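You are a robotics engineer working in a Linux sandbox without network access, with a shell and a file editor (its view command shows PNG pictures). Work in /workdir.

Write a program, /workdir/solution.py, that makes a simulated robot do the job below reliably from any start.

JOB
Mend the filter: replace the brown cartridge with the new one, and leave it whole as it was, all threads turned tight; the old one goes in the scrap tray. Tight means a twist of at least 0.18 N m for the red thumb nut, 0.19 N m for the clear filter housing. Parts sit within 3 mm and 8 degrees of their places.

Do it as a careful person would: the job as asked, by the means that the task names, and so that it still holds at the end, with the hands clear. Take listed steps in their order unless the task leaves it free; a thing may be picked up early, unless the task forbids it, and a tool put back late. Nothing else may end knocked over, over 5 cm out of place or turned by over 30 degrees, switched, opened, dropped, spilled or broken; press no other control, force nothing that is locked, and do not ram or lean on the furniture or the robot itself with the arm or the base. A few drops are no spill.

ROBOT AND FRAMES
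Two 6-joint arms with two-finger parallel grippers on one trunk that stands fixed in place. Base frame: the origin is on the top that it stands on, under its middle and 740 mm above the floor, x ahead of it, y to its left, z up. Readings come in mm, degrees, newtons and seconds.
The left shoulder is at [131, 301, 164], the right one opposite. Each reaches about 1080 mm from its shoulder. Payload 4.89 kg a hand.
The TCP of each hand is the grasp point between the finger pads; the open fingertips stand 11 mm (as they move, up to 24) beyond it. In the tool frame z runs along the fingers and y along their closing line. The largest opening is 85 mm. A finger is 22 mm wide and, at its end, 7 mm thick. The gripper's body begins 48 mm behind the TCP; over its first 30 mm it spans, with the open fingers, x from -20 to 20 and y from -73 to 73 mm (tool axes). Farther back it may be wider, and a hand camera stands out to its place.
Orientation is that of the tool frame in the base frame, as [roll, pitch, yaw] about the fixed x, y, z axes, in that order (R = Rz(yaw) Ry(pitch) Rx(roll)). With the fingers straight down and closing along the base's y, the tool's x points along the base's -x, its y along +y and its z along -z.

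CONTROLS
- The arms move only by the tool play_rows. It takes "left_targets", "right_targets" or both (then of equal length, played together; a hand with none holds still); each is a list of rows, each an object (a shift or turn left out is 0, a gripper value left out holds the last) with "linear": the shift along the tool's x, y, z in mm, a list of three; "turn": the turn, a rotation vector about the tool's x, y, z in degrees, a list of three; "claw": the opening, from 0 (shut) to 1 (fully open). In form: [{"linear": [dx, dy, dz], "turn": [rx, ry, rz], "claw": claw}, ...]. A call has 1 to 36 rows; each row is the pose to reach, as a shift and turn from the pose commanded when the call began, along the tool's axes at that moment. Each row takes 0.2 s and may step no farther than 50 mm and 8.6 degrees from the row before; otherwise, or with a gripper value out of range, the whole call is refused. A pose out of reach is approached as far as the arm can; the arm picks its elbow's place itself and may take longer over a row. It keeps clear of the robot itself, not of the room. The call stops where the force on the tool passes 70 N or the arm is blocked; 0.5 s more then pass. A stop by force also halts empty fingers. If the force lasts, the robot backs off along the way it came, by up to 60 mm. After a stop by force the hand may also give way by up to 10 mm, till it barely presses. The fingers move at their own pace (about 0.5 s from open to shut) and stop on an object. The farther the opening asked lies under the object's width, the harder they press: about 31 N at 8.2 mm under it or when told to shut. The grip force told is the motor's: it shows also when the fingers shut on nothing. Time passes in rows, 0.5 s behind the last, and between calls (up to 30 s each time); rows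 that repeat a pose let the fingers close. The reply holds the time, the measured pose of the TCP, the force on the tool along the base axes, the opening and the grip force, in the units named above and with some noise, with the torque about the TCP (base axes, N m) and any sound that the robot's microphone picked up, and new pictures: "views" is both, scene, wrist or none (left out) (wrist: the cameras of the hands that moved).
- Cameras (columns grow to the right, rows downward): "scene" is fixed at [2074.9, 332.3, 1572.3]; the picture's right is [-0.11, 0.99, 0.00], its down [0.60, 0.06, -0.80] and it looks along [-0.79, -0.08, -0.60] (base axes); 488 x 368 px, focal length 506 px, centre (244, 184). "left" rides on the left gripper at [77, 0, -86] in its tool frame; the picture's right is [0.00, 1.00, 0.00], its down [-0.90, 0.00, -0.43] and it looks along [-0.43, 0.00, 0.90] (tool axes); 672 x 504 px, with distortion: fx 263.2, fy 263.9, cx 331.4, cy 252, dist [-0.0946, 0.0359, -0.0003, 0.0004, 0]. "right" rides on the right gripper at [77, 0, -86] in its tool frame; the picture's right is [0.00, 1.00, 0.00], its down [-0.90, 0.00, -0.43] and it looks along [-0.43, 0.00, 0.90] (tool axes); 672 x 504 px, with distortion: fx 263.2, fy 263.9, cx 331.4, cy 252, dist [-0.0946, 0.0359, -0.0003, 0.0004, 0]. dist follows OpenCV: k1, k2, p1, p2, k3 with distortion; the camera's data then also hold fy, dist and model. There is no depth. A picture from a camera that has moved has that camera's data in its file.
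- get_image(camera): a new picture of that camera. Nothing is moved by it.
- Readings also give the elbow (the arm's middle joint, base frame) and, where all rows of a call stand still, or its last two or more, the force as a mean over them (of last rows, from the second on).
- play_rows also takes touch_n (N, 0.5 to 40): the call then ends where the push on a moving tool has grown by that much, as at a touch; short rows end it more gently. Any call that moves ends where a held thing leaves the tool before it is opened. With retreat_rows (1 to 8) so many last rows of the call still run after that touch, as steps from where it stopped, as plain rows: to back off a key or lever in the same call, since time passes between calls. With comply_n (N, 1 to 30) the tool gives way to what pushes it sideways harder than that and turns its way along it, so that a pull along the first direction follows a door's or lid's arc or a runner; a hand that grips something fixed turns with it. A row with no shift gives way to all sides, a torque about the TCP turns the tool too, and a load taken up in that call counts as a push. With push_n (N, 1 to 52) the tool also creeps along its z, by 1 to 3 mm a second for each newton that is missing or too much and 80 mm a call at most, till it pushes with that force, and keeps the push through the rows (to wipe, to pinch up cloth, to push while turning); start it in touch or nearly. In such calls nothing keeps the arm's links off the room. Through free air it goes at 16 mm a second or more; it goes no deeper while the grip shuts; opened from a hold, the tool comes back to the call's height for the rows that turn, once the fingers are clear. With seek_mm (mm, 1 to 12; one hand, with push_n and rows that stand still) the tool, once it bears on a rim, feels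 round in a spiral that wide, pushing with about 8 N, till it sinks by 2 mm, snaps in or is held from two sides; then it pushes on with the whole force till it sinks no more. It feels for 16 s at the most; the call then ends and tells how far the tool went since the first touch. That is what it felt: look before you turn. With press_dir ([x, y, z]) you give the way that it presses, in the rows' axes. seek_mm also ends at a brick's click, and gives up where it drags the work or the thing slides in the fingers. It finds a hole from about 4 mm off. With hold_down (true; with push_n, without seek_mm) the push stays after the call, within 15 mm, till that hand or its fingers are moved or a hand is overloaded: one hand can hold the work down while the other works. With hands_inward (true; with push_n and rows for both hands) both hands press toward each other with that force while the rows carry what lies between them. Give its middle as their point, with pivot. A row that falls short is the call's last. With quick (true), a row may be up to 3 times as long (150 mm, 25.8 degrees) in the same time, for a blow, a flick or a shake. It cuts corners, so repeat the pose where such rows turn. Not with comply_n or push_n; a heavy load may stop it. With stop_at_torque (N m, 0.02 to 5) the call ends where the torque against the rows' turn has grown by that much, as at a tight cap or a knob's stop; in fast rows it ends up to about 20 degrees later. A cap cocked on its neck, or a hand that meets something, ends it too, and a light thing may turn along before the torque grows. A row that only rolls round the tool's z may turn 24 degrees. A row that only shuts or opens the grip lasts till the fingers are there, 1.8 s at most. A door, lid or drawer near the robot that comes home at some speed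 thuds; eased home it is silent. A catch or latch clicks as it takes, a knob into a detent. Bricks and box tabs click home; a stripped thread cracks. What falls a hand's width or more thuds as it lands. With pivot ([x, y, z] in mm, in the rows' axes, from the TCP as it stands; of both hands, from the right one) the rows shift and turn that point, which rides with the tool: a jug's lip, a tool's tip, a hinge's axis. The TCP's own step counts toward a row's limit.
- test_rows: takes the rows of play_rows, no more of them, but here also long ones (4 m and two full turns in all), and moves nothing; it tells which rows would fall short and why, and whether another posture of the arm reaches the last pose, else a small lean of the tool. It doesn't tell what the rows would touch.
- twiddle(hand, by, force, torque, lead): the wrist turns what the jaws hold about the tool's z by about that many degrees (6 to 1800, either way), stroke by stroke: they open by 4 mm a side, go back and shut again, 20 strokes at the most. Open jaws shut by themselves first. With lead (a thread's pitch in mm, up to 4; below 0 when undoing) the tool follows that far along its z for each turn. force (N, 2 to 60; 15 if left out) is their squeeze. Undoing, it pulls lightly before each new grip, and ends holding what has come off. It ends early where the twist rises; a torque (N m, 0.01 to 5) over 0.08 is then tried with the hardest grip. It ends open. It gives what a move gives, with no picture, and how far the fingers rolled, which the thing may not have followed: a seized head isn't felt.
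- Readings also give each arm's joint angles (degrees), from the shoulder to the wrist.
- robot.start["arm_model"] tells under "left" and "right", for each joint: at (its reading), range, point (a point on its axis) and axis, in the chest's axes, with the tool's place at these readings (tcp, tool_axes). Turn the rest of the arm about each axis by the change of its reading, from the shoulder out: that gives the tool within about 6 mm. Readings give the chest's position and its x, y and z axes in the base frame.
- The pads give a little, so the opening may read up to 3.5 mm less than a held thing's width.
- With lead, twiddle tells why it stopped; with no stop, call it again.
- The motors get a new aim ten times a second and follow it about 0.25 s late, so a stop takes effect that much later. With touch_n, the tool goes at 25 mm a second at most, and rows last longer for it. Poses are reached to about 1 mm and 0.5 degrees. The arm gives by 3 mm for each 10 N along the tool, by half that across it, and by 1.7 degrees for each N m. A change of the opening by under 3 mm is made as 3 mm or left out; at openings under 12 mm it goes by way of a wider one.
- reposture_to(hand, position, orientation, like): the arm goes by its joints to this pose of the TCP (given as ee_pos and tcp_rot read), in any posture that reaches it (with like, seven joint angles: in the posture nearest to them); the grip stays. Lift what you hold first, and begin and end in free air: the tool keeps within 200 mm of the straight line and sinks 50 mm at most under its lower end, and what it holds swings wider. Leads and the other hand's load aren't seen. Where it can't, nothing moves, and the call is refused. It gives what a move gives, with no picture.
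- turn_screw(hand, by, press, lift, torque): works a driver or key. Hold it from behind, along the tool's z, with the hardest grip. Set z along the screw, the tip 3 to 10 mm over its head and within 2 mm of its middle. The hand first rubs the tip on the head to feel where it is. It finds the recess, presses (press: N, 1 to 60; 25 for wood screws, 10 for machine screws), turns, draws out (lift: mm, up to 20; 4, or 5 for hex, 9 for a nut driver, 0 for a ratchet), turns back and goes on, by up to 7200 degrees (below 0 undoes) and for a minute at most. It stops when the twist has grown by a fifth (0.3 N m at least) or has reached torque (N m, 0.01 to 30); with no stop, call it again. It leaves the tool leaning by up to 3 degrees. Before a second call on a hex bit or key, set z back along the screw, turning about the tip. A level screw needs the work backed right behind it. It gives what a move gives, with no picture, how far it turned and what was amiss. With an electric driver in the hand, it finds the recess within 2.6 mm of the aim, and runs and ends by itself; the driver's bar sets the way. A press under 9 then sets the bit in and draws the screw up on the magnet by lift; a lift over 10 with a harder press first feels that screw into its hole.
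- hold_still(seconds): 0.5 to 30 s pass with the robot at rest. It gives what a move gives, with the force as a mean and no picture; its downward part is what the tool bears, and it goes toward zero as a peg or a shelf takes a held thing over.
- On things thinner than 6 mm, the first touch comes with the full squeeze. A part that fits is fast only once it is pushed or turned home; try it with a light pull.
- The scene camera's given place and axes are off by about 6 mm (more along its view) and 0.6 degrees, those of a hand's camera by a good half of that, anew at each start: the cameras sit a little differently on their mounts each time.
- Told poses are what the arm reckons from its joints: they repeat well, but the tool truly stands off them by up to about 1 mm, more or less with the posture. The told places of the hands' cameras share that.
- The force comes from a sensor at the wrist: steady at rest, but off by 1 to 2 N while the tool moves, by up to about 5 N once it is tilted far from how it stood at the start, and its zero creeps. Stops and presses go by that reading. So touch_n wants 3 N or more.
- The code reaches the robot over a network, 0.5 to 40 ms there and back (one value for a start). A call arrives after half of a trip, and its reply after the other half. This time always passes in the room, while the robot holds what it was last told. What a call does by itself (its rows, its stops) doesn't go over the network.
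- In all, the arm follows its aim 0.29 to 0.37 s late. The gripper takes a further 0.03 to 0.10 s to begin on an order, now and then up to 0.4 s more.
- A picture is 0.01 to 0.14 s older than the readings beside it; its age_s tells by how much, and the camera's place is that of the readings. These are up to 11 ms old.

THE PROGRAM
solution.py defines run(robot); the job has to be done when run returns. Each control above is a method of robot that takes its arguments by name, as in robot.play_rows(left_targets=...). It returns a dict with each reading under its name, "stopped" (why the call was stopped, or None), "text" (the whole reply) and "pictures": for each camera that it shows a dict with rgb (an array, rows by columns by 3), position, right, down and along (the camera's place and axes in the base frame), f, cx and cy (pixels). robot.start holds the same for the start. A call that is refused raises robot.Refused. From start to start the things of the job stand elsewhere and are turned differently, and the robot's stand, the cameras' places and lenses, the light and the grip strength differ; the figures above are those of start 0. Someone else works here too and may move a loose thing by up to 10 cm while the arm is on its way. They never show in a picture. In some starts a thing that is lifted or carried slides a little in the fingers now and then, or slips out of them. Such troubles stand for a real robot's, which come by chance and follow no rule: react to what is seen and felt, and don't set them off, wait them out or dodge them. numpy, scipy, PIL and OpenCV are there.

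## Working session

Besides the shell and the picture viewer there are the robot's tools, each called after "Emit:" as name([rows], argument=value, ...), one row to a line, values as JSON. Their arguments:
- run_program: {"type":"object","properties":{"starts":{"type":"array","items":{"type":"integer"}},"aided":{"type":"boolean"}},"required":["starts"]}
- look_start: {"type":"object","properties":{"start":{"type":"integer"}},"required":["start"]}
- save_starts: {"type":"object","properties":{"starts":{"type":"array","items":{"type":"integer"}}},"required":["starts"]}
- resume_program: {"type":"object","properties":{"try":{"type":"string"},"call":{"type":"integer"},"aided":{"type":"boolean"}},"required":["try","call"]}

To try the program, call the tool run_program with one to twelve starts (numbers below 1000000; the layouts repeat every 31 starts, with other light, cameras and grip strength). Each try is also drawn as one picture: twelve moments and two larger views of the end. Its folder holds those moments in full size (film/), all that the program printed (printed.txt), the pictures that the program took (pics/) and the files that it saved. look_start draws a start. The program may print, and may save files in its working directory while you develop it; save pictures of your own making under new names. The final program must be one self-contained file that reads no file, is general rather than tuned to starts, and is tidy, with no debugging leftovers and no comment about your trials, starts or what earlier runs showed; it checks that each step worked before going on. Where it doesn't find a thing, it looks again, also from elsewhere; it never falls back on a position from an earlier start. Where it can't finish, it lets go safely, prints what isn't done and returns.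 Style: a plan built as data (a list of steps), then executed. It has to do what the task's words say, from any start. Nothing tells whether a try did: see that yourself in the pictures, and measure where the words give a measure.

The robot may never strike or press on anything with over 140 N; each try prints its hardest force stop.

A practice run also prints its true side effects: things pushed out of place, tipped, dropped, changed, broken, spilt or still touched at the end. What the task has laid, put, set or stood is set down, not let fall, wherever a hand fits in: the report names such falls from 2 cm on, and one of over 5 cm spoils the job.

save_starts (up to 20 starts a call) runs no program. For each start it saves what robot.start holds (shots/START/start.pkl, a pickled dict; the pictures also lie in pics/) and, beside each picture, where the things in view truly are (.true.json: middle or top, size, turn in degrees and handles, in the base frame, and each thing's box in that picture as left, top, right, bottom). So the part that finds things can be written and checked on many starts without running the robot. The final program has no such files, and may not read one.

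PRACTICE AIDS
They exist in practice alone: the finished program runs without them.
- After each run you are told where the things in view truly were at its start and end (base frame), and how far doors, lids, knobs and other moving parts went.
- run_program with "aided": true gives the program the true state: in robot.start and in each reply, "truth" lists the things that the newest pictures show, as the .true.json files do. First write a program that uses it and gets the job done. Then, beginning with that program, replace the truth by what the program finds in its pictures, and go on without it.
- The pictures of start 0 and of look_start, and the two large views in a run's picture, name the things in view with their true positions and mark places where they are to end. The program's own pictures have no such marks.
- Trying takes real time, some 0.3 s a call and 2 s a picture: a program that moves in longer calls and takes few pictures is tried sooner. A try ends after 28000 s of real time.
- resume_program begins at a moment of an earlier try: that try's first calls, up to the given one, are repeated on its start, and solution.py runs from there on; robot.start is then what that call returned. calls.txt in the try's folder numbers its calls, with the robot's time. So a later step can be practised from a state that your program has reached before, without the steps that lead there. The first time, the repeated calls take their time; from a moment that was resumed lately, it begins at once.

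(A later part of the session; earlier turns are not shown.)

Emit:
run_program(starts=[0,1,2,3,4,7,11,13,19,24], aided=true)

```text
start 0: the program ran to its end; ended at 843 s after 439 calls; force stops 0; side effects: none; picture: runs/018_start0/film.png
truly, at the start (base frame, mm): new cartridge middle [192.0, -47.0, 20.0], turned 134.0 degrees; black carbon block middle [191.0, 92.0, 108.0], turned 45.0 degrees; teal pressure disc middle [191.0, 92.0, 132.0], turned 45.0 degrees; clear filter housing middle [191.0, 92.0, 107.0], turned 45.0 degrees; brown cartridge middle [191.0, 92.0, 58.0], turned 45.0 degrees; filter scrap top [338.0, 280.0, 4.0], turned 9.0 degrees
truly, at the end (base frame, mm): new cartridge middle [191.0, 92.0, 58.0], turned 124.0 degrees; blue spacer ring middle [191.0, 91.0, 83.0], turned 96.0 degrees; black carbon block middle [191.0, 91.0, 108.0], turned 45.0 degrees; teal pressure disc middle [190.0, 91.0, 132.0], turned 55.0 degrees; clear filter housing middle [191.0, 92.0, 107.0], turned 143.0 degrees; brown cartridge middle [341.0, 282.0, 24.0], turned 45.0 degrees; filter scrap top [338.0, 280.0, 4.0], turned 9.0 degrees
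.5 280.    0. ] at [191.   91.7 198.5] f [-0.7 -0.3  0.3] tz 0.00 gap 38.4 sq 30 
        . t801 [190.9  91.6 196.3 100.    0. ] at [191.   92.4 196.9] f [-0.3 -1.2  2.4] tz 0.05 gap 38.4 sq 30 stop_=0.1 
        . t802 [190.9  91.6 196.3 100.    0. ] at [190.6  92.4 196.5] f [-0.4 -0.3  0.3] tz 0.02 gap 53.6 sq 0 
        . t805 [190.9  91.6 196.9 280.    0. ] at [190.5  92.1 197. ] f [-0.4 -0.4  0. ] tz 0.01 gap 53.6 sq 0 
        . t807 [190.9  91.6 196.9 280.    0. ] at [190.9  92.2 197.3] f [-0.2  0.  -0.2] tz 0.01 gap 38.0 sq 31 
        . t812 [190.9  91.6 194.7 100.    0. ] at [191.1  92.  195.9] f [-0.7 -1.2  2.2] tz 0.05 gap 38.0 sq 31 stop_=0.1 
        . t813 [190.9  91.6 194.7 100.    0. ] at [191.1  91.9 194.9] f [-0.6 -0.3  0.2] tz 0.02 gap 53.6 sq 0 
        . t817 [190.9  91.6 195.5 280.    0. ] at [190.9  91.8 195.4] f [ 0.  -1.1 -1. ] tz 0.00 gap 53.6 sq 0 
        . t818 [190.9  91.6 195.5 280.    0. ] at [190.9  91.7 195.5] f [ 0.1 -0.7 -0.3] tz 0.00 gap 38.0 sq 30 
        . t825 [190.9  91.6 193.3 100.    0. ] at [190.8  92.  194.2] f [-0.7 -0.2 -0.3] tz -0.11 gap 38.0 sq 31 stop_=0.1 STOP stopped in row 28 (right hand): the torque grew by the amount asked; t
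        . t827 [190.8  92.  194.2 122.6   0. ] at [190.8  92.  194.2] f [-0.7 -0.2 -0.3] tz 0.00 gap 53.6 sq 0 
        . t829 [190.9  91.6 194.  280.    0. ] at [190.7  92.1 194. ] f [-0.4 -0.4 -0.3] tz -0.01 gap 53.6 sq 0 
        . t832 [190.9  91.6 194.  280.    0. ] at [190.9  92.1 194.2] f [-0.3 -0.5  0.1] tz 0.00 gap 40.0 sq 30 
        . t833 [190.9  91.6 194.  277.    0. ] at [190.9  92.1 194.2] f [-0.4 -0.7  0.4] tz 0.16 gap 40.0 sq 30 
        . t834 [190.9  91.6 194.  274.    0. ] at [190.9  92.1 194.2] f [-0.3 -0.8 -0.7] tz 0.19 gap 40.0 sq 31 
        . t835 [190.9  91.6 194.  271.    0. ] at [190.9  92.1 194.2] f [-0.5 -0.6 -0.5] tz 0.22 gap 40.0 sq 31 
        . t836 [190.9  91.6 194.  268.    0. ] at [190.9  92.1 194.2] f [-0.7 -0.7 -0.8] tz 0.27 gap 40.0 sq 30 
        . t837 [190.9  91.6 194.  265.    0. ] at [190.9  92.1 194.1] f [-0.1 -0.3 -0.2] tz 0.33 gap 40.0 sq 30 
        . t838 [190.9  91.6 194.  265.    0. ] at [190.9  92.1 194.1] f [-0.1 -0.4 -0.3] tz 0.01 gap 53.2 sq 0 
        . t841 [190.9  91.6 338.  265.    0. ] at [191.4  91.2 338.2] f [-0.5 -0.9 -0.6] tz -0.01 gap 53.2 sq 0 
Done: screw the housing on tight
        . t843 [190.9  91.6 448.  265.    0. ] at [190.9  91.4 447.7] f [ 0.  -0.9 -1.1] tz -0.01 gap 85.2 sq 0 
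Done: take the hand away

start 1: the program ran to its end; ended at 511 s after 264 calls; force stops 0; side effects: filter ring is still touched; picture: runs/018_start1/film.png
truly, at the start (base frame, mm): new cartridge middle [29.0, -255.0, 20.0], turned -132.0 degrees; blue spacer ring middle [85.0, -85.0, 83.0], turned 45.0 degrees; black carbon block middle [85.0, -85.0, 108.0], turned 45.0 degrees; teal pressure disc middle [85.0, -85.0, 132.0], turned 45.0 degrees; red thumb nut middle [85.0, -85.0, 145.0], turned 45.0 degrees; clear filter housing middle [85.0, -85.0, 107.0], turned 45.0 degrees; brown cartridge middle [85.0, -85.0, 58.0], turned 45.0 degrees; filter scrap top [344.0, 70.0, 4.0], turned 81.0 degrees; scrap tray middle [344.0, 70.0, 18.0], turned 81.0 degrees
truly, at the end (base frame, mm): new cartridge middle [84.0, -85.0, 58.0], turned 129.0 degrees; blue spacer ring middle [85.0, -84.0, 130.0], turned 45.0 degrees; black carbon block middle [85.0, 137.0, 19.0], turned 45.0 degrees; teal pressure disc middle [-76.0, -223.0, 6.0], turned 65.0 degrees; red thumb nut middle [123.0, -225.0, 7.0], turned -105.0 degrees; clear filter housing middle [245.0, -145.0, 81.0], turned 56.0 degrees; brown cartridge middle [344.0, 70.0, 24.0], turned 115.0 degrees; filter scrap top [344.0, 70.0, 4.0], turned 81.0 degrees; scrap tray middle [344.0, 70.0, 18.0], turned 81.0 degrees; leaflet middle [-306.0, -66.0, 133.0], turned 43.0 degrees
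]), 0)
        . t476 [ 85.7 -89.6 198.2 100.1  30. ] at [ 86.2 -89.5 198.4] f [ 0.3 -0.8  1.5] tz 0.02 gap 48.0 sq 32 
        . t482 [ 85.7 -89.6  74.2 100.1  30. ] at [ 85.2 -89.8  75.1] f [0.6 0.1 4.3] tz 0.03 gap 48.0 sq 33 touch=6 
        . t483 [ 85.7 -89.6  74.2 100.1  30. ] at [ 84.9 -89.8  74.1] f [ 0.7 -0.1  2.3] tz 0.06 gap 64.8 sq 0 
        . t486 [ 85.5 -90.2 206.7 100.1  30. ] at [ 85.3 -89.6 207.1] f [ 0.2 -0.7  1.6] tz -0.01 gap 64.8 sq 0 
Done: put the new cartridge on
        . t489 [204.6 114.7 206.7  10.    0. ] at [205.1 114.4 206.7] f [-0.1 -0.7  0.8] tz 0.01 gap 68.0 sq 0 
        . t491 [204.6 114.7 125.5  10.    0. ] at [204.6 114.6 124.9] f [ 0.1 -0.3  0.5] tz 0.02 gap 68.0 sq 0 
    candidates (v36) spacer [204.6 114.7   0. ] 140 0.00 1.00 -> (([207.6 114.7   0. ],0.81))  TRUE ([207.0, 115.0, 6.0], 0, -35.0)
    measure v36 spacer [207.6 114.7   0. ] (5,5,0) -> ([206.9 114.4   0. ],0.69)  TRUE ([207.0, 115.0, 6.0], 0, -35.0)
        . t493 [206.9 114.4  48.5   9.9   0. ] at [206.1 114.8  48.3] f [-0.4 -0.5  1. ] tz 0.01 gap 68.0 sq 0 
        . t495 [206.9 114.4  25.5   9.9   0. ] at [206.2 114.4  25.2] f [ 0.7 -0.3  1. ] tz 0.02 gap 68.0 sq 0 touch=6 
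        . t497 [206.9 114.4  25.5   9.9   0. ] at [206.7 114.6  25.3] f [ 0.2 -0.4  0.9] tz 0.00 gap 48.4 sq 33 
        . t502 [206.9 114.4 125.5   9.9   0. ] at [206.8 114.7 125.6] f [ 0.3 -0.3 -0.1] tz -0.01 gap 48.4 sq 33 touch=15 
        . t503 [206.9 114.4 195.5   9.9   0. ] at [206.8 114.5 195.8] f [ 0.6 -0.4  0.1] tz 0.00 gap 48.4 sq 32 
        . t506 [ 84.6 -85.3 195.5  90.    0. ] at [ 84.7 -85.2 195.5] f [-0.1 -0.4 -0.1] tz 0.02 gap 48.4 sq 33 
        . t507 [ 84.6 -85.3 195.5  90.    0. ] at [ 84.8 -85.1 195.5] f [ 0.3 -0.1  0.2] tz 0.02 gap 48.4 sq 33 
    measure v37 spacer [ 84.7 -85.1 170. ] (3,3,2) -> ([ 84.6 -87.2 167.9],0.59)  TRUE ([85.0, -85.0, 176.0], 0, 45.0)
  held spacer [-2.1 -0.1  2.1] foot [ 84.6 -87.2 167.9] TRUE (array([ 85. , -85. , 170.5]), 0)
        . t508 [ 84.8 -83.2 185.6  90.1   0. ] at [ 85.3 -83.  185.7] f [ 0.4 -0.2  0.5] tz 0.03 gap 48.4 sq 33 
        . t511 [ 84.8 -83.2 101.6  90.1   0. ] at [ 85.2 -84.3 149.3] f [-1.4 -3.2  0.3] tz -0.01 gap 48.4 sq 32 touch=6 STOP stopped in row 11 (left hand): the force on the tool changed by as muc
Stopped: the blue spacer does not go onto the rod.
Not done: put the spacer back; put the carbon block back; put the disc back; screw the nut on tight; screw the housing on tight; take the hand away.

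start 2: the program ran to its end; ended at 561 s after 271 calls; force stops 0; side effects: filter ring is still touched; picture: runs/018_start2/film.png
truly, at the start (base frame, mm): new cartridge middle [20.0, -170.0, 20.0], turned -133.0 degrees; blue spacer ring middle [156.0, -14.0, 83.0], turned 45.0 degrees; black carbon block middle [156.0, -14.0, 108.0], turned 45.0 degrees; teal pressure disc middle [156.0, -14.0, 132.0], turned 45.0 degrees; clear filter housing middle [156.0, -14.0, 107.0], turned 45.0 degrees; brown cartridge middle [156.0, -14.0, 58.0], turned 45.0 degrees; filter scrap top [322.0, 137.0, 4.0], turned 57.0 degrees; scrap tray middle [322.0, 137.0, 18.0], turned 57.0 degrees
truly, at the end (base frame, mm): new cartridge middle [155.0, -14.0, 58.0], turned 157.0 degrees; blue spacer ring middle [155.0, -14.0, 137.0], turned 116.0 degrees; black carbon block middle [275.0, -255.0, 19.0], turned 55.0 degrees; teal pressure disc middle [354.0, -32.0, 6.0], turned -75.0 degrees; red thumb nut middle [95.0, 145.0, 7.0], turned 152.0 degrees; clear filter housing middle [276.0, -134.0, 81.0], turned -165.0 degrees; brown cartridge middle [326.0, 136.0, 24.0], turned 65.0 degrees; filter scrap top [322.0, 137.0, 4.0], turned 57.0 degrees; scrap tray middle [322.0, 137.0, 18.0], turned 57.0 degrees; leaflet middle [-262.0, 104.0, 133.0], turned 44.0 degrees
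3.2 120.   30. ] at [158.2 -18.3  75.2] f [ 0.5  2.  -0.1] tz 0.07 gap 47.5 sq 35 touch=6 STOP stopped in row 27 (right hand): the force on the tool changed by as mu
        . t534 [158.2 -18.3  75.2 120.1  30.1] at [158.2 -18.3  75.2] f [ 0.1  1.6 -0.8] tz 0.06 gap 65.5 sq 0 
        . t536 [158.2 -18.4 206.7 120.1  30. ] at [158.3 -18.8 206.4] f [-0.5  1.4 -0.4] tz -0.01 gap 65.5 sq 0 
Done: put the new cartridge on
        . t539 [  61.8 -115.1  206.7  171.1   14.7] at [  61.8 -114.9  207.2] f [ 1.   1.  -0.5] tz 0.02 gap 65.5 sq 0 
        . t542 [ -84.3 -134.1  125.5  220.     0. ] at [ -84.5 -134.3  125.9] f [ 1.3  1.6 -0.2] tz 0.00 gap 65.5 sq 0 
    candidates (v36) spacer [ -84.3 -134.1    0. ] 140 0.00 1.00 -> (([ -85.3 -137.1    0. ],0.80))  TRUE ([-84.0, -137.0, 6.0], 0, 116.0)
    measure v36 spacer [ -85.3 -137.1    0. ] (5,5,0) -> ([ -84.3 -136.3    0. ],0.89)  TRUE ([-84.0, -137.0, 6.0], 0, 116.0)
        . t544 [ -84.3 -136.3   48.5  219.9    0. ] at [ -83.9 -136.9   48.4] f [0.4 0.8 0.5] tz 0.00 gap 65.5 sq 0 
        . t546 [ -84.3 -136.3   25.5  219.9    0. ] at [ -84.  -136.2   25.4] f [ 0.4  1.6 -0.7] tz 0.00 gap 65.5 sq 0 touch=6 
        . t548 [ -84.3 -136.3   25.5  219.9    0. ] at [ -84.  -136.2   25.5] f [ 0.9  1.1 -0.5] tz 0.00 gap 48.5 sq 35 
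        . t552 [ -84.3 -136.3  125.5  219.9    0. ] at [ -84.5 -136.   125.8] f [ 0.6  0.7 -0.7] tz -0.03 gap 48.5 sq 35 touch=15 
        . t554 [ -84.3 -136.3  195.5  219.9    0. ] at [ -84.3 -136.3  195.7] f [ 0.5  1.1 -0.5] tz -0.02 gap 48.5 sq 36 
        . t557 [155.7 -14.1 195.5 220.    0. ] at [155.7 -13.1 194.2] f [ 0.2  0.9 -0.2] tz -0.01 gap 48.5 sq 35 
        . t558 [155.7 -14.1 195.5 220.    0. ] at [155.7 -13.3 195.3] f [ 0.4  1.7 -0.5] tz -0.01 gap 48.5 sq 35 
    measure v37 spacer [155.7 -13.4 169.8] (3,3,2) -> ([157.1 -12.3 167.4],0.72)  TRUE ([155.0, -13.0, 175.0], 0, 116.0)
  held spacer [-1.8 -0.1  2.4] foot [157.1 -12.3 167.4] TRUE (array([155. , -13. , 169.5]), 0)
        . t559 [154.2 -15.2 185.9 220.1   0. ] at [153.9 -14.5 185.7] f [ 0.4  1.4 -1.2] tz 0.01 gap 48.5 sq 36 
        . t561 [154.2 -15.2 101.9 220.1   0. ] at [155.  -14.1 157.3] f [ 2.9  0.8 -1.1] tz -0.02 gap 48.5 sq 36 touch=6 STOP stopped in row 9 (right hand): the force on the tool changed by as muc
Stopped: the blue spacer does not go onto the rod.
Not done: put the spacer back; put the carbon block back; put the disc back; screw the nut on tight; screw the housing on tight; take the hand away.

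start 3: the program ran to its end; ended at 530 s after 264 calls; force stops 0; side effects: filter ring is still touched; picture: runs/018_start3/film.png
truly, at the start (base frame, mm): new cartridge middle [323.0, -72.0, 20.0], turned 74.0 degrees; black carbon block middle [226.0, -14.0, 108.0], turned 45.0 degrees; teal pressure disc middle [226.0, -14.0, 132.0], turned 45.0 degrees; clear filter housing middle [226.0, -14.0, 107.0], turned 45.0 degrees; brown cartridge middle [226.0, -14.0, 58.0], turned 45.0 degrees; filter scrap top [490.0, 179.0, 4.0], turned 68.0 degrees; scrap tray middle [490.0, 179.0, 18.0], turned 68.0 degrees
truly, at the end (base frame, mm): new cartridge middle [226.0, -14.0, 58.0], turned 34.0 degrees; blue spacer ring middle [226.0, -13.0, 138.0], turned 46.0 degrees; black carbon block middle [107.0, -156.0, 19.0], turned 46.0 degrees; teal pressure disc middle [386.0, 44.0, 6.0], turned 15.0 degrees; red thumb nut middle [266.0, -155.0, 7.0], turned -132.0 degrees; clear filter housing middle [165.0, 146.0, 81.0], turned -119.0 degrees; brown cartridge middle [491.0, 181.0, 24.0], turned 105.0 degrees; filter scrap top [490.0, 179.0, 4.0], turned 68.0 degrees; scrap tray middle [490.0, 179.0, 18.0], turned 68.0 degrees; leaflet middle [-190.0, 83.0, 133.0], turned 41.0 degrees
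.7 -18.6 196.4 100.1  30. ] at [227.7 -18.5 196.5] f [-0.1 -0.4  0.5] tz 0.02 gap 47.6 sq 26 
        . t503 [227.7 -18.6  72.4 100.1  30. ] at [228.2 -18.3  75.4] f [ 0.3 -0.2  1.4] tz 0.01 gap 47.6 sq 26 touch=6 STOP stopped in row 27 (right hand): the force on the tool changed by as mu
        . t505 [228.2 -18.3  75.4 100.1  29.9] at [228.2 -18.3  75.4] f [-0.1 -0.3  0.6] tz 0.01 gap 65.5 sq 0 
        . t507 [228.  -19.  206.7 100.1  30. ] at [227.  -19.7 206.7] f [ 0.1 -0.5 -0.1] tz 0.02 gap 65.5 sq 0 
Done: put the new cartridge on
        . t510 [ 367.1 -174.1  125.5   80.     0. ] at [ 366.  -174.8  126.3] f [ 0.3  0.1 -0.9] tz 0.00 gap 65.5 sq 0 
    candidates (v36) spacer [ 367.1 -174.1    0. ] 140 0.00 1.00 -> (([ 367.1 -174.1    0. ],0.78))  TRUE ([366.0, -175.0, 6.0], 0, 25.0)
    measure v36 spacer [ 367.1 -174.1    0. ] (5,5,0) -> ([ 366.3 -175.     0. ],0.63)  TRUE ([366.0, -175.0, 6.0], 0, 25.0)
        . t512 [ 366.3 -175.    48.5   80.     0. ] at [ 365.8 -175.5   48.3] f [ 0.4  0.  -0.4] tz 0.00 gap 65.5 sq 0 
        . t514 [ 366.3 -175.    25.5   80.     0. ] at [ 366.  -175.4   25.9] f [ 0.7 -0.2 -0.3] tz 0.00 gap 65.5 sq 0 touch=6 
        . t516 [ 366.3 -175.    25.5   80.     0. ] at [ 366.  -175.4   25.9] f [ 0.4 -0.1  0.1] tz 0.00 gap 49.7 sq 26 
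        . t521 [ 366.3 -175.   125.5   80.     0. ] at [ 365.9 -175.5  125.6] f [ 0.7  0.1 -1. ] tz 0.00 gap 49.7 sq 26 touch=15 
        . t523 [ 366.3 -175.   195.5   80.     0. ] at [ 365.6 -175.6  196.1] f [ 0.1  0.  -0.8] tz -0.02 gap 49.7 sq 26 
        . t525 [227.1 -14.1 195.5 100.    0. ] at [227.5 -13.5 194.9] f [ 0.9 -0.7 -0.5] tz 0.00 gap 49.7 sq 26 
        . t526 [227.1 -14.1 195.5 100.    0. ] at [227.7 -13.7 195. ] f [ 1.  -0.4 -0.7] tz 0.00 gap 49.7 sq 25 
    measure v37 spacer [227.8 -13.7 169.5] (3,3,2) -> ([228.2 -16.1 166.4],0.70)  TRUE ([227.0, -14.0, 174.0], 0, 45.0)
  held spacer [-2.4  0.   3.1] foot [228.2 -16.1 166.4] TRUE (array([227. , -14. , 168.5]), 0)
        . t528 [226.6 -11.7 186.6 100.    0. ] at [226.2 -11.7 186.7] f [ 0.2  0.2 -0.7] tz 0.00 gap 49.7 sq 26 
        . t530 [226.6 -11.7 102.6 100.    0. ] at [226.7 -12.4 158.5] f [ 0.1 -0.3 -0.3] tz -0.01 gap 49.7 sq 26 touch=6 STOP stopped in row 9 (right hand): the force on the tool changed by as muc
Stopped: the blue spacer does not go onto the rod.
Not done: put the spacer back; put the carbon block back; put the disc back; screw the nut on tight; screw the housing on tight; take the hand away.

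start 4: the program ran to its end; ended at 529 s after 260 calls; force stops 0; side effects: filter ring is still touched; picture: runs/018_start4/film.png
truly, at the start (base frame, mm): new cartridge middle [176.0, 291.0, 20.0], turned 60.0 degrees; blue spacer ring middle [230.0, 0.0, 83.0], turned -90.0 degrees; black carbon block middle [230.0, 0.0, 108.0], turned -90.0 degrees; teal pressure disc middle [230.0, 0.0, 132.0], turned -90.0 degrees; red thumb nut middle [230.0, 0.0, 145.0], turned -90.0 degrees; clear filter housing middle [230.0, 0.0, 107.0], turned -90.0 degrees; brown cartridge middle [230.0, 0.0, 58.0], turned -90.0 degrees; leaflet middle [478.0, 237.0, 133.0], turned -85.0 degrees
truly, at the end (base frame, mm): new cartridge middle [229.0, 0.0, 58.0], turned -170.0 degrees; blue spacer ring middle [230.0, -1.0, 138.0], turned 40.0 degrees; black carbon block middle [289.0, -219.0, 19.0], turned -40.0 degrees; teal pressure disc middle [291.0, 161.0, 6.0], turned -41.0 degrees; red thumb nut middle [371.0, -60.0, 7.0], turned -105.0 degrees; clear filter housing middle [111.0, 140.0, 81.0], turned -89.0 degrees; brown cartridge middle [134.0, -225.0, 24.0], turned 160.0 degrees; filter scrap top [133.0, -224.0, 4.0], turned -108.0 degrees; scrap tray middle [133.0, -224.0, 18.0], turned -108.0 degrees; leaflet middle [478.0, 237.0, 133.0], turned -85.0 degrees
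.    4.8 199.4] f [1.2 0.9 0.9] tz -0.09 gap 47.1 sq 32 
        . t501 [229.9   4.7  74.8 270.   30. ] at [229.7   4.9  75.2] f [0.6 1.4 1. ] tz -0.06 gap 47.1 sq 32 touch=6 
        . t502 [229.9   4.7  74.8 270.   30. ] at [229.9   4.7  74.7] f [0.7 1.3 0.8] tz -0.09 gap 65.1 sq 0 
        . t504 [229.9   5.2 206.7 270.   30. ] at [229.7   5.1 206.6] f [0.5 1.6 0.4] tz -0.07 gap 65.1 sq 0 
Done: put the new cartridge on
        . t507 [ 389.9 -159.8  206.7  220.     0. ] at [ 390.2 -159.5  206. ] f [-0.2 -0.1  0.2] tz -0.01 gap 68.3 sq 0 
        . t509 [ 389.9 -159.8  125.5  220.     0. ] at [ 390.1 -159.5  125.6] f [ 0.1 -0.4  0.2] tz 0.01 gap 68.1 sq 0 
    candidates (v36) spacer [ 389.9 -159.8    0. ] 140 0.00 1.00 -> (([ 387.9 -159.8    0. ],0.79))  TRUE ([388.0, -161.0, 6.0], 0, -20.0)
    measure v36 spacer [ 387.9 -159.8    0. ] (5,5,0) -> ([ 388.1 -160.     0. ],0.78)  TRUE ([388.0, -161.0, 6.0], 0, -20.0)
        . t511 [ 388.1 -160.    48.5  220.1    0. ] at [ 388.1 -159.7   48.9] f [0.5 0.2 1. ] tz 0.01 gap 68.1 sq 0 
        . t513 [ 388.1 -160.    25.5  220.1    0. ] at [ 387.7 -159.7   25.2] f [ 0.1 -0.2  0.4] tz 0.00 gap 68.1 sq 0 touch=6 
        . t515 [ 388.1 -160.    25.5  220.1    0. ] at [ 387.6 -159.7   25.2] f [0.2 0.1 0.5] tz 0.00 gap 49.9 sq 32 
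        . t520 [ 388.1 -160.   125.5  220.1    0. ] at [ 388.2 -159.7  125.1] f [ 0.2  0.  -0.5] tz -0.02 gap 49.9 sq 32 touch=15 
        . t522 [ 388.1 -160.   195.5  220.1    0. ] at [ 388.  -159.4  195.4] f [-0.5  0.  -0.1] tz -0.02 gap 49.9 sq 32 
        . t524 [229.9   0.2 195.5 280.    0. ] at [230.6   0.6 195. ] f [ 0.7 -0.6 -0.1] tz -0.01 gap 49.9 sq 31 
        . t525 [229.9   0.2 195.5 280.    0. ] at [230.6   0.6 195. ] f [ 0.7 -0.6  0. ] tz -0.01 gap 49.9 sq 32 
    measure v37 spacer [230.5   0.5 169.5] (3,3,2) -> ([230.2   2.2 167.7],0.73)  TRUE ([231.0, 0.0, 176.0], 1, 40.0)
  held spacer [-1.8  0.   1.7] foot [230.2   2.2 167.7] TRUE (array([231. ,   0. , 170.5]), 1)
        . t526 [230.2  -1.6 185.2 279.9   0. ] at [230.3  -1.6 185.4] f [ 0.4 -0.2  0.4] tz 0.01 gap 49.9 sq 31 
        . t529 [230.2  -1.6 101.2 279.9   0. ] at [230.1  -0.8 157.5] f [-0.2 -0.1 -0.5] tz -0.02 gap 49.9 sq 31 touch=6 STOP stopped in row 9 (left hand): the force on the tool changed by as much
Stopped: the blue spacer does not go onto the rod.
Not done: put the spacer back; put the carbon block back; put the disc back; screw the nut on tight; screw the housing on tight; take the hand away.

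start 7: the program ran to its end; ended at 442 s after 226 calls; force stops 0; side effects: filter ring is still touched; picture: runs/018_start7/film.png
truly, at the start (base frame, mm): new cartridge middle [193.0, -243.0, 20.0], turned 78.0 degrees; blue spacer ring middle [120.0, -120.0, 83.0], turned 45.0 degrees; black carbon block middle [120.0, -120.0, 108.0], turned 45.0 degrees; teal pressure disc middle [120.0, -120.0, 132.0], turned 45.0 degrees; clear filter housing middle [120.0, -120.0, 107.0], turned 45.0 degrees; brown cartridge middle [120.0, -120.0, 58.0], turned 45.0 degrees; filter scrap top [385.0, 103.0, 4.0], turned 80.0 degrees
truly, at the end (base frame, mm): new cartridge middle [193.0, -243.0, 20.0], turned 78.0 degrees; blue spacer ring middle [302.0, -279.0, 6.0], turned 25.0 degrees; black carbon block middle [162.0, 101.0, 19.0], turned -135.0 degrees; teal pressure disc middle [279.0, -21.0, 6.0], turned 55.0 degrees; red thumb nut middle [-1.0, -240.0, 7.0], turned -118.0 degrees; clear filter housing middle [299.0, -141.0, 81.0], turned -118.0 degrees; brown cartridge middle [121.0, -120.0, 58.0], turned 45.0 degrees; filter scrap top [385.0, 103.0, 4.0], turned 80.0 degrees; scrap tray middle [385.0, 103.0, 18.0], turned 80.0 degrees
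 [161.5 101.1  84.7  50.    0. ] at [161.9 101.1  85.2] f [ 0.  -0.7 -0.9] tz -0.01 gap 47.7 sq 31 
        . t411 [161.5 101.1  34.7  50.    0. ] at [161.7 101.   36.1] f [ 0.  -0.9 -0.3] tz 0.03 gap 47.7 sq 31 touch=4 STOP stopped in row 13 (left hand): the force on the tool changed by as muc
        . t412 [161.7 101.   36.1  50.1   0.1] at [161.9 100.8  36.1] f [-0.6 -0.6 -0.5] tz 0.00 gap 65.7 sq 0 
        . t414 [160.5  99.5 136.   50.1   0. ] at [161.  100.1 136. ] f [-0.2 -0.6 -0.5] tz 0.00 gap 65.7 sq 0 
Done: set the carbon block aside
        . t416 [160.5  99.5 195.5  50.1   0. ] at [161. 100. 196.] f [-0.3  0.1 -0.8] tz -0.03 gap 65.7 sq 0 
        . t418 [ 120.5 -120.5  195.5   50.     0. ] at [ 120.  -120.5  195.2] f [ 0.1 -0.5 -0.8] tz -0.01 gap 65.7 sq 0 
        . t419 [ 120.5 -120.5  195.5   50.     0. ] at [ 120.1 -120.3  195.3] f [ 0.3 -0.4 -0.7] tz -0.01 gap 65.7 sq 0 
        . t421 [ 120.5 -120.5  126.5   49.9    0. ] at [ 120.5 -120.7  127.1] f [ 0.1 -0.3 -0.2] tz 0.01 gap 65.7 sq 0 
        . t423 [ 120.5 -120.5  103.5   49.9    0. ] at [ 120.5 -120.7  103.6] f [-0.2 -0.4 -0.5] tz -0.01 gap 65.7 sq 0 touch=6 
        . t425 [ 120.5 -120.5  103.5   49.9    0. ] at [ 120.4 -120.6  103.5] f [-0.1 -0.5 -0.2] tz 0.00 gap 49.5 sq 31 
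        . t429 [ 120.5 -120.5  195.5   49.9    0. ] at [ 120.7 -120.6  195.6] f [-0.7  0.  -0.6] tz -0.02 gap 49.5 sq 31 touch=15 
    spot (distance,distance,distance,distance) spacer -> [ 300.5 -280.5    0. ] [3s]
        . t435 [ 300.5 -280.5  195.5   30.     0. ] at [ 301.  -279.9  195.8] f [-0.1 -0.5 -0.9] tz 0.00 gap 49.5 sq 30 
        . t437 [ 300.5 -280.5  125.5   30.     0. ] at [ 300.5 -280.6  126. ] f [ 0.  -0.5 -0.4] tz 0.00 gap 49.5 sq 31 
    measure v31 spacer [ 300.5 -280.7  100.5] (3,3,2) -> ([ 299.4 -281.7   97.7],0.68)  TRUE ([301.0, -280.0, 106.0], 0, 26.0)
  held spacer [-1.5  0.3  2.8] foot [ 299.4 -281.7   97.7] TRUE (array([ 301. , -280. ,  100.5]), 0)
        . t439 [ 301.7 -279.5   74.3   30.1    0. ] at [ 301.5 -279.5   74.2] f [ 0.1 -0.5 -0.8] tz 0.01 gap 49.5 sq 30 
        . t442 [ 301.7 -279.5   24.3   30.1    0. ] at [ 301.6 -279.6   25.6] f [-0.3 -0.1  2.5] tz -0.01 gap 49.5 sq 30 touch=4 
Stopped: the blue spacer did not come to stand.
Not done: set the spacer aside; put the brown cartridge in the scrap tray; put the new cartridge on; put the spacer back; put the carbon block back; put the disc back; screw the nut on tight; screw the housing on tight; take the hand away.

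start 11: the program ran to its end; ended at 160 s after 77 calls; force stops 0; side effects: filter housing is still touched; picture: runs/018_start11/film.png
truly, at the start (base frame, mm): new cartridge middle [0.0, 187.0, 20.0], turned 136.0 degrees; blue spacer ring middle [130.0, 100.0, 83.0], turned -90.0 degrees; black carbon block middle [130.0, 100.0, 108.0], turned -90.0 degrees; teal pressure disc middle [130.0, 100.0, 132.0], turned -90.0 degrees; clear filter housing middle [130.0, 100.0, 107.0], turned -90.0 degrees; brown cartridge middle [130.0, 100.0, 58.0], turned -90.0 degrees; filter scrap top [30.0, -229.0, 4.0], turned -60.0 degrees; leaflet middle [468.0, 235.0, 133.0], turned -97.0 degrees
truly, at the end (base frame, mm): new cartridge middle [0.0, 187.0, 20.0], turned 136.0 degrees; blue spacer ring middle [130.0, 100.0, 83.0], turned -90.0 degrees; black carbon block middle [130.0, 100.0, 108.0], turned -90.0 degrees; teal pressure disc middle [130.0, 100.0, 132.0], turned -90.0 degrees; red thumb nut middle [130.0, 100.0, 145.0], turned -90.0 degrees; clear filter housing middle [229.0, 259.0, 247.0], turned 119.0 degrees; brown cartridge middle [130.0, 100.0, 58.0], turned -90.0 degrees; filter scrap top [30.0, -229.0, 4.0], turned -60.0 degrees; leaflet middle [468.0, 235.0, 133.0], turned -97.0 degrees
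.2 197.4] f [-0.2  0.5 -0.1] tz 0.00 gap 53.2 sq 0 
        . t115 [130.   99.9 197.  110.    0. ] at [129.9 100.1 197.1] f [ 0.2  0.4 -0.1] tz 0.01 gap 53.2 sq 0 
        . t116 [130.   99.9 197.  110.    0. ] at [129.9 100.1 197.3] f [-0.1  0.3  0.3] tz 0.00 gap 40.0 sq 26 
        . t121 [130.   99.9 199.  290.    0. ] at [130.2  99.9 198.8] f [0.  0.4 0.2] tz -0.05 gap 40.0 sq 26 
        . t122 [130.   99.9 199.  290.    0. ] at [130.2  99.9 198.8] f [-0.1  0.3 -0. ] tz -0.01 gap 53.2 sq 0 
        . t126 [130.   99.9 198.5 110.    0. ] at [130.3  99.8 198.5] f [-0.4  0.1 -0.2] tz 0.00 gap 53.2 sq 0 
        . t128 [130.   99.9 198.5 110.    0. ] at [130.2  99.8 198.7] f [-0.5  0.2  0.2] tz -0.03 gap 40.0 sq 26 
        . t133 [130.   99.9 200.5 290.    0. ] at [129.8 100.3 200.2] f [0.1 1.4 0.4] tz -0.04 gap 40.0 sq 25 
        . t134 [130.   99.9 203.5 290.    0. ] at [129.8 100.3 200.3] f [ 0.5  2.4 -8.1] tz -0.04 gap 40.0 sq 26 
        . t136 [130.   99.9 203.5 290.    0. ] at [129.8 100.3 200.2] f [-0.4  0.9 -0.2] tz 0.00 gap 53.2 sq 0 
        . t140 [130.   99.9 200.  110.    0. ] at [130.  100.2 200.2] f [-1.1  0.1  0.3] tz 0.01 gap 53.2 sq 0 
        . t142 [130.   99.9 200.  110.    0. ] at [129.8 100.2 200.3] f [-0.9  0.2  0.2] tz 0.00 gap 40.0 sq 25 
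        . t147 [130.   99.9 202.  290.    0. ] at [129.6  99.9 202. ] f [-0.1 -0.3 -0.2] tz -0.01 gap 40.0 sq 26 
        . t148 [130.   99.9 205.  290.    0. ] at [129.5  99.9 204.2] f [-0.  -0.1 -1. ] tz -0.01 gap 40.0 sq 25 
        . t150 [130.   99.9 213.  290.    0. ] at [129.6 100.1 212.8] f [-0.3  0.  -1.9] tz -0.01 gap 40.0 sq 26 touch=6 
        . t156 [130.   99.9 338.  290.    0. ] at [129.  100.  337.9] f [-0.6  0.6 -1.5] tz -0.01 gap 40.0 sq 26 touch=15 
    spot (distance,distance,distance,distance) housing -> [230.  259.9   0. ] 
        . t159 [230.  259.9 338.  320.    0. ] at [228.1 259.1 338.3] f [-0.7 -0.2 -1.9] tz 0.01 gap 40.0 sq 25 
        . t160 [230.  259.9 268.  320.    0. ] at [228.4 258.9 334.7] f [-0.1 -0.3 -1.4] tz 0.01 gap 40.0 sq 25 STOP None
Stopped: the right arm was held up on its way.
Not done: unscrew the housing and set it aside; measure the nut; unscrew the nut and set it aside; set the disc aside; set the carbon block aside; set the spacer aside; put the brown cartridge in the scrap tray; put the new cartridge on; put the spacer back; put the carbon block back; put the disc back; screw the nut on tight; screw the housing on tight; take the hand away.

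start 13: the program ran to its end; ended at 533 s after 274 calls; force stops 0; side effects: filter ring is still touched; picture: runs/018_start13/film.png
truly, at the start (base frame, mm): new cartridge middle [322.0, -12.0, 20.0], turned 29.0 degrees; blue spacer ring middle [191.0, 21.0, 83.0], turned 45.0 degrees; black carbon block middle [191.0, 21.0, 108.0], turned 45.0 degrees; teal pressure disc middle [191.0, 21.0, 132.0], turned 45.0 degrees; red thumb nut middle [191.0, 21.0, 145.0], turned 45.0 degrees; clear filter housing middle [191.0, 21.0, 107.0], turned 45.0 degrees; brown cartridge middle [191.0, 21.0, 58.0], turned 45.0 degrees; filter scrap top [398.0, 210.0, 4.0], turned 65.0 degrees; scrap tray middle [398.0, 210.0, 18.0], turned 65.0 degrees
truly, at the end (base frame, mm): new cartridge middle [191.0, 22.0, 58.0], turned 9.0 degrees; blue spacer ring middle [191.0, 22.0, 113.0], turned 35.0 degrees; black carbon block middle [350.0, 80.0, 19.0], turned 25.0 degrees; teal pressure disc middle [111.0, -141.0, 6.0], turned 37.0 degrees; red thumb nut middle [251.0, -99.0, 7.0], turned -124.0 degrees; clear filter housing middle [131.0, 180.0, 81.0], turned 156.0 degrees; brown cartridge middle [401.0, 211.0, 24.0], turned 95.0 degrees; filter scrap top [398.0, 210.0, 4.0], turned 65.0 degrees; scrap tray middle [398.0, 210.0, 18.0], turned 65.0 degrees; leaflet middle [-191.0, 56.0, 133.0], turned 42.0 degrees
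3  17.8 197.2 100.   30. ] at [191.4  17.6 197.3] f [ 0.2  0.4 -0.3] tz 0.10 gap 48.1 sq 40 
        . t507 [191.3  17.8  73.2 100.   30. ] at [191.6  17.8  74.5] f [-0.5  0.2  0.6] tz 0.06 gap 48.1 sq 40 touch=6 STOP stopped in row 27 (right hand): the force on the tool changed by as mu
        . t508 [191.6  17.8  74.5 100.1  29.7] at [191.6  17.7  74.4] f [-0.3  0.1 -0.2] tz 0.07 gap 65.6 sq 0 
        . t510 [191.5  16.5 206.7 100.1  30. ] at [191.3  16.3 207.1] f [ 0.1 -0.5 -0.1] tz 0.07 gap 65.6 sq 0 
Done: put the new cartridge on
        . t513 [ 350.6 -118.6  125.5   80.     0. ] at [ 350.2 -119.5  125.5] f [-0.1  0.1  0. ] tz 0.00 gap 65.6 sq 0 
    candidates (v38) spacer [ 350.6 -118.6    0. ] 140 0.00 1.00 -> (([ 350.6 -119.6    0. ],0.78))  TRUE ([350.0, -120.0, 6.0], 0, 16.0)
    measure v38 spacer [ 350.6 -119.6    0. ] (5,5,0) -> ([ 350.1 -120.5    0. ],0.87)  TRUE ([350.0, -120.0, 6.0], 0, 16.0)
        . t515 [ 350.1 -120.5   48.5   80.     0. ] at [ 349.3 -120.2   47.8] f [-0.2 -0.4 -0.2] tz -0.01 gap 65.6 sq 0 
        . t517 [ 350.1 -120.5   25.5   80.     0. ] at [ 349.9 -121.2   25. ] f [-0.1 -0.6  0.2] tz 0.01 gap 65.6 sq 0 touch=6 
        . t519 [ 350.1 -120.5   25.5   80.     0. ] at [ 349.8 -120.7   25.2] f [-0.3 -0.8  0.6] tz 0.02 gap 49.7 sq 40 
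        . t523 [ 350.1 -120.5  125.5   80.     0. ] at [ 350.2 -120.8  125.1] f [-0.5 -0.4  0.1] tz -0.01 gap 49.7 sq 40 touch=15 
        . t525 [ 350.1 -120.5  195.5   80.     0. ] at [ 349.7 -120.9  195.7] f [-0.5 -0.1  0. ] tz -0.03 gap 49.7 sq 40 
        . t528 [190.6  21.4 195.5 100.    0. ] at [190.6  22.  194.8] f [ 0.1 -0.5  0.3] tz 0.02 gap 49.7 sq 40 
        . t528 [190.6  21.4 195.5 100.    0. ] at [190.7  21.8 194.7] f [ 0.5 -0.6  0. ] tz 0.01 gap 49.7 sq 40 
    measure v39 spacer [190.8  21.7 169.2] (3,3,2) -> ([191.1  20.7 167.1],0.68)  TRUE ([191.0, 22.0, 175.0], 0, 35.0)
  held spacer [-1.1  0.1  2.1] foot [191.1  20.7 167.1] TRUE (array([191. ,  22. , 169.5]), 0)
        . t530 [190.4  22.5 185.6 100.    0. ] at [190.5  22.  185.9] f [-0.6  0.   0.4] tz 0.01 gap 49.7 sq 40 
        . t533 [190.4  22.5 101.6 100.    0. ] at [191.1  21.7 132.6] f [-0.1 -1.2 -0.8] tz -0.01 gap 49.7 sq 39 touch=6 STOP stopped in row 14 (right hand): the force on the tool changed by as mu
Stopped: the blue spacer does not go onto the rod.
Not done: put the spacer back; put the carbon block back; put the disc back; screw the nut on tight; screw the housing on tight; take the hand away.

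start 19: the program ran to its end; ended at 417 s after 222 calls; force stops 0; side effects: filter ring is still touched; picture: runs/018_start19/film.png
truly, at the start (base frame, mm): new cartridge middle [628.0, -15.0, 20.0], turned -81.0 degrees; blue spacer ring middle [420.0, 50.0, 83.0], turned 90.0 degrees; black carbon block middle [420.0, 50.0, 108.0], turned 90.0 degrees; teal pressure disc middle [420.0, 50.0, 132.0], turned 90.0 degrees; red thumb nut middle [420.0, 50.0, 145.0], turned 90.0 degrees; clear filter housing middle [420.0, 50.0, 107.0], turned 90.0 degrees; brown cartridge middle [420.0, 50.0, 58.0], turned 90.0 degrees; filter scrap top [449.0, 281.0, 4.0], turned 110.0 degrees; scrap tray middle [449.0, 281.0, 18.0], turned 110.0 degrees; leaflet middle [201.0, -102.0, 133.0], turned 80.0 degrees
truly, at the end (base frame, mm): new cartridge middle [628.0, -15.0, 20.0], turned -81.0 degrees; blue spacer ring middle [519.0, -169.0, 6.0], turned 81.0 degrees; black carbon block middle [260.0, 212.0, 19.0], turned 81.0 degrees; teal pressure disc middle [418.0, -129.0, 6.0], turned 80.0 degrees; red thumb nut middle [539.0, -70.0, 7.0], turned -98.0 degrees; clear filter housing middle [579.0, 110.0, 81.0], turned -80.0 degrees; brown cartridge middle [420.0, 50.0, 58.0], turned 90.0 degrees; filter scrap top [449.0, 281.0, 4.0], turned 110.0 degrees; leaflet middle [201.0, -102.0, 133.0], turned 80.0 degrees
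oot [261.9 209.5  98.2] TRUE (array([261., 210., 100.]), 0)
        . t386 [259.4 211.8  84.3 130.    0. ] at [259.8 212.1  84.8] f [0.6 0.4 0.3] tz 0.02 gap 47.2 sq 25 
        . t389 [259.4 211.8  34.3 130.    0. ] at [259.6 211.6  36.3] f [ 1.1 -0.5  0.9] tz 0.02 gap 47.2 sq 25 touch=4 STOP stopped in row 13 (left hand): the force on the tool changed by as muc
        . t390 [259.6 211.6  36.3 129.9   0. ] at [259.6 211.6  36.2] f [ 0.8 -0.4  0.9] tz 0.01 gap 65.2 sq 0 
        . t392 [260.2 210.4 136.  129.9   0. ] at [259.8 211.1 136.3] f [0.3 0.  0.5] tz 0.00 gap 65.2 sq 0 
Done: set the carbon block aside
        . t394 [260.2 210.4 195.5 129.9   0. ] at [259.6 211.  195.8] f [0.4 0.1 0.5] tz 0.00 gap 68.4 sq 0 
        . t396 [420.2  50.4 195.5 120.    0. ] at [420.1  50.3 195.3] f [-0.2 -0.2  0.2] tz 0.01 gap 68.4 sq 0 
        . t397 [420.2  50.4 195.5 120.    0. ] at [420.   50.5 195.3] f [ 0.1 -0.3  0.2] tz 0.01 gap 68.4 sq 0 
        . t399 [420.2  50.4 126.5 120.    0. ] at [420.2  50.3 126.7] f [0.2 0.4 0.2] tz 0.03 gap 68.4 sq 0 
        . t401 [420.2  50.4 103.5 120.    0. ] at [420.1  50.2 103.6] f [ 0.2 -0.1  0.1] tz 0.02 gap 68.4 sq 0 touch=6 
        . t402 [420.2  50.4 103.5 120.    0. ] at [420.1  50.1 103.7] f [ 0.1 -0.1  0.1] tz 0.01 gap 50.0 sq 25 
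        . t407 [420.2  50.4 195.5 120.    0. ] at [419.7  50.3 195.8] f [ 0.6  0.3 -0.5] tz 0.00 gap 50.0 sq 25 touch=15 
    spot (distance,distance,distance,distance) spacer -> [ 520.2 -169.6    0. ] 
        . t411 [ 520.2 -169.6  195.5  110.     0. ] at [ 519.4 -169.8  195.1] f [-0.2  0.   0.8] tz 0.00 gap 50.0 sq 24 
        . t413 [ 520.2 -169.6  125.5  110.     0. ] at [ 521.  -169.2  125.7] f [0.9 0.3 0.9] tz 0.01 gap 50.0 sq 25 
    measure v31 spacer [ 520.9 -169.3  100.2] (3,3,2) -> ([ 521.6 -171.4   97.6],0.72)  TRUE ([520.0, -170.0, 106.0], 0, 81.0)
  held spacer [-2.2 -0.1  2.6] foot [ 521.6 -171.4   97.6] TRUE (array([ 520. , -170. ,  100.5]), 0)
        . t414 [ 519.5 -167.5   74.1  110.     0. ] at [ 520.  -167.    73.8] f [ 0.  -0.5  1.4] tz 0.01 gap 50.0 sq 25 
        . t417 [ 519.5 -167.5   24.1  110.     0. ] at [ 519.6 -168.    25.5] f [0.3 0.6 3.5] tz 0.02 gap 50.0 sq 25 touch=4 
Stopped: the blue spacer did not come to stand.
Not done: set the spacer aside; put the brown cartridge in the scrap tray; put the new cartridge on; put the spacer back; put the carbon block back; put the disc back; screw the nut on tight; screw the housing on tight; take the hand away.

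start 24: the program ran to its end; ended at 342 s after 188 calls; force stops 0; side effects: filter disc is still touched; picture: runs/018_start24/film.png
truly, at the start (base frame, mm): new cartridge middle [337.0, -162.0, 20.0], turned 104.0 degrees; blue spacer ring middle [262.0, -21.0, 83.0], turned 135.0 degrees; black carbon block middle [262.0, -21.0, 108.0], turned 135.0 degrees; teal pressure disc middle [262.0, -21.0, 132.0], turned 135.0 degrees; red thumb nut middle [262.0, -21.0, 145.0], turned 135.0 degrees; clear filter housing middle [262.0, -21.0, 107.0], turned 135.0 degrees; brown cartridge middle [262.0, -21.0, 58.0], turned 135.0 degrees; filter scrap top [12.0, 206.0, 4.0], turned 112.0 degrees; leaflet middle [171.0, -245.0, 133.0], turned 134.0 degrees
truly, at the end (base frame, mm): new cartridge middle [337.0, -162.0, 20.0], turned 104.0 degrees; blue spacer ring middle [262.0, -21.0, 84.0], turned 135.0 degrees; black carbon block middle [262.0, -21.0, 108.0], turned 135.0 degrees; teal pressure disc middle [420.0, -82.0, 6.0], turned 146.0 degrees; red thumb nut middle [261.0, 138.0, 7.0], turned -5.0 degrees; clear filter housing middle [382.0, 99.0, 81.0], turned 156.0 degrees; brown cartridge middle [262.0, -21.0, 58.0], turned 135.0 degrees; leaflet middle [171.0, -245.0, 133.0], turned 134.0 degrees
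  98.9] TRUE (array([261., 139., 100.]), 0)
        . t314 [260.3 138.   73.9 210.1   0. ] at [259.9 138.3  73.8] f [ 0.  -0.3  0.4] tz -0.01 gap 30.9 sq 43 
        . t317 [260.3 138.   23.9 210.1   0. ] at [260.3 138.   25.2] f [-0.2 -0.2  0.7] tz 0.01 gap 30.3 sq 43 touch=4 STOP stopped in row 12 (left hand): the force on the tool changed by as muc
        . t319 [260.3 138.   25.2 210.3  -0.1] at [260.3 138.   25.2] f [-0.1 -0.3  0.7] tz 0.00 gap 49.6 sq 0 
        . t321 [261.8 138.8 126.5 210.3   0. ] at [261.6 139.3 126.9] f [ 0.1 -0.4 -0.1] tz -0.03 gap 49.6 sq 0 
Done: unscrew the nut and set it aside
        . t323 [261.8 138.8 194.5 210.3   0. ] at [261.6 139.4 194.8] f [ 0.2  0.1 -0.3] tz -0.03 gap 65.6 sq 0 
        . t325 [261.8 -21.2 194.5 190.    0. ] at [261.5 -21.3 195. ] f [ 0.3  0.3 -0.1] tz -0.01 gap 65.6 sq 0 
        . t326 [261.8 -21.2 194.5 190.    0. ] at [261.5 -21.  195. ] f [0.2 0.2 0. ] tz -0.01 gap 65.6 sq 0 
        . t326 [261.8 -21.2 174.5 189.9   0. ] at [261.9 -20.5 173.9] f [ 0.1 -0.3  0.6] tz 0.02 gap 65.6 sq 0 
        . t328 [261.8 -21.2 151.5 189.9   0. ] at [262.  -21.  151.8] f [0.3 0.1 0.5] tz 0.02 gap 65.6 sq 0 touch=6 
        . t330 [261.8 -21.2 151.5 189.9   0. ] at [262.  -21.1 152. ] f [ 0.3 -0.1  0.6] tz 0.01 gap 47.6 sq 43 
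        . t333 [261.8 -21.2 194.5 189.9   0. ] at [261.8 -20.7 194.3] f [ 0.2 -0.4 -0.5] tz 0.02 gap 47.6 sq 43 touch=15 
    spot (distance,distance,distance,distance) disc -> [421.8 -81.2   0. ] 
        . t336 [421.8 -81.2 194.5 200.    0. ] at [422.  -81.5 194.6] f [-0.1 -0.3  0. ] tz 0.00 gap 47.6 sq 43 
        . t337 [421.8 -81.2 124.5 200.    0. ] at [421.6 -81.2 124.4] f [-0.1 -0.4  0.1] tz 0.01 gap 47.6 sq 42 
    measure v27 disc [421.6 -81.2  99.9] (3,3,2) -> ([423.2 -80.6  96.4],0.69)  TRUE ([421.0, -81.0, 105.0], 0, 146.0)
  held disc [-1.7  0.   3.5] foot [423.2 -80.6  96.4] TRUE (array([421. , -81. ,  99.5]), 0)
        . t339 [420.2 -81.8  74.  200.1   0. ] at [420.4 -81.   73.7] f [ 0.7 -0.4  0.2] tz 0.01 gap 47.6 sq 43 
        . t342 [420.2 -81.8  24.  200.1   0. ] at [420.3 -81.6  25.2] f [-0.1  0.4  2.5] tz 0.03 gap 47.6 sq 42 touch=4 
Stopped: the teal disc did not come to stand.
Not done: set the disc aside; set the carbon block aside; set the spacer aside; put the brown cartridge in the scrap tray; put the new cartridge on; put the spacer back; put the carbon block back; put the disc back; screw the nut on tight; screw the housing on tight; take the hand away.
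```

```bash
cd /workdir; grep -h "moved\|SLIP\|SOUND" runs/018_*/printed.txt | cut -c1-160 | head -20; for s in 0 1 2 3 4 7 11 13 19 24; do echo -n "$s: "; grep "  held" runs/018_start$s/printed.txt | awk '{printf "%s ", $2; s=$0; sub(/^[^[]*/,"",s); sub(/\].*/,"]",s); gsub(/ +/," ",s); printf "%s ", s}'; echo; done; grep -h "calibrate" runs/018_*/printed.txt | sed 's/.*->//' | awk 'NR%2==0'
```

```text
0: housing [ 0.2 0.8 -2.6] nut [-0.8 0.2 0.3] disc [-1.8 0.3 2.5] block [-1.5 0.1 2.4] spacer [-2.2 0.2 2.6] brown [-0.7 0.1 1.7] new [-0.4 0.2 1.7] spacer [-1.7 0.2 2.7] block [-1. 0.1 2.3] disc [-1.5 -0. 2.9] nut [-0.2 0.2 0.4] housing [-0.3 -0.6 -0. ] 
1: housing [-1.6 -0.4 -0.2] nut [-1.4 -0.2 1.4] disc [-1.7 -0.3 2.9] block [-1.8 -0.3 3.1] spacer [-1.5 0. -0.6] brown [-1.4 -0.4 2.9] new [-2.3 -0.3 2.8] spacer [-2.1 -0.1 2.1] 
2: housing [-0.8 -0.2 -0.1] nut [-1.4 0. 0.8] disc [-2.8 0.2 2.5] block [-2. 0.1 2.6] spacer [-2.2 -0.1 2.6] brown [-1. -0.1 1.9] new [-1.3 0. 2.2] spacer [-1.8 -0.1 2.4] 
3: housing [-0.1 0.7 -0. ] nut [-0.7 -0.1 0.8] disc [-1.7 0.1 2.7] block [-1.3 0.2 2.2] spacer [-2.1 -0. 2.4] brown [-1.2 0.1 2.2] new [-1.2 0.2 1.3] spacer [-2.4 0. 3.1] 
4: housing [1.3 0.5 0.1] nut [-0.9 -0. 0.9] disc [-1.6 -0.3 2.1] block [-0.6 0. 2.1] spacer [-2.2 -0.1 2.3] brown [ 0.2 -0.2 1.8] new [-2.5 0. 3.3] spacer [-1.8 0. 1.7] 
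7: housing [-1.1 0.3 -0.5] nut [-1.5 0. 1.2] disc [-2. -0.3 2.4] block [-1.9 0.3 2.7] spacer [-1.5 0.3 2.8] 
11: 
13: housing [-1.5 -0.3 3.8] nut [-0.3 0.2 0.8] disc [-2.2 0.1 2.7] disc [-1.6 -0. 1.5] block [-2.2 0.3 2.4] spacer [-2.3 0.2 2.5] brown [-0.9 -0.1 2.3] new [-2.4 -0.1 1.5] spacer [-1.1 0.1 2.1] 
19: housing [ 0.1 0.3 -0. ] nut [-0.8 -0.1 1.3] disc [-1.9 -0.1 2.2] block [-1.6 -0.3 2.3] spacer [-2.2 -0.1 2.6] 
24: housing [-0.9 -0.2 -0.1] nut [-1.6 -0.1 1.4] disc [-1.7 0. 3.5] 
 ([190.9  91.6   0. ],[-2.9  0.8  4.2  0.  -0.  -0. ],0.24) 
 ([ 84.6 -85.3   0. ],[ 4.7  2.3 -1.5 -0.   0.   0. ],0.37) 
 ([190.6  21.4   0. ],[-1.5  0.6 10.7 -0.   0.  -0. ],0.24) 
 ([420.1  50.3   0. ],[-0.   3.2  2.6  0.  -0.  -0. ],0.24) 
 ([155.7 -14.    0. ],[-0.  -3.2  3.5 -0.   0.   0. ],0.26) 
 ([261.8 -21.2   0. ],[-1.1 -0.1 -1.8  0.   0.   0. ],0.37) 
 ([227.1 -14.    0. ],[-1.1 -2.1  7.  -0.   0.  -0. ],0.34) 
 ([229.7   0.3   0. ],[-0.6  0.5  5.4 -0.   0.   0. ],0.31) 
 ([ 120.6 -120.5    0. ],[-1.4  1.4  4.1 -0.   0.  -0. ],0.24) 
```

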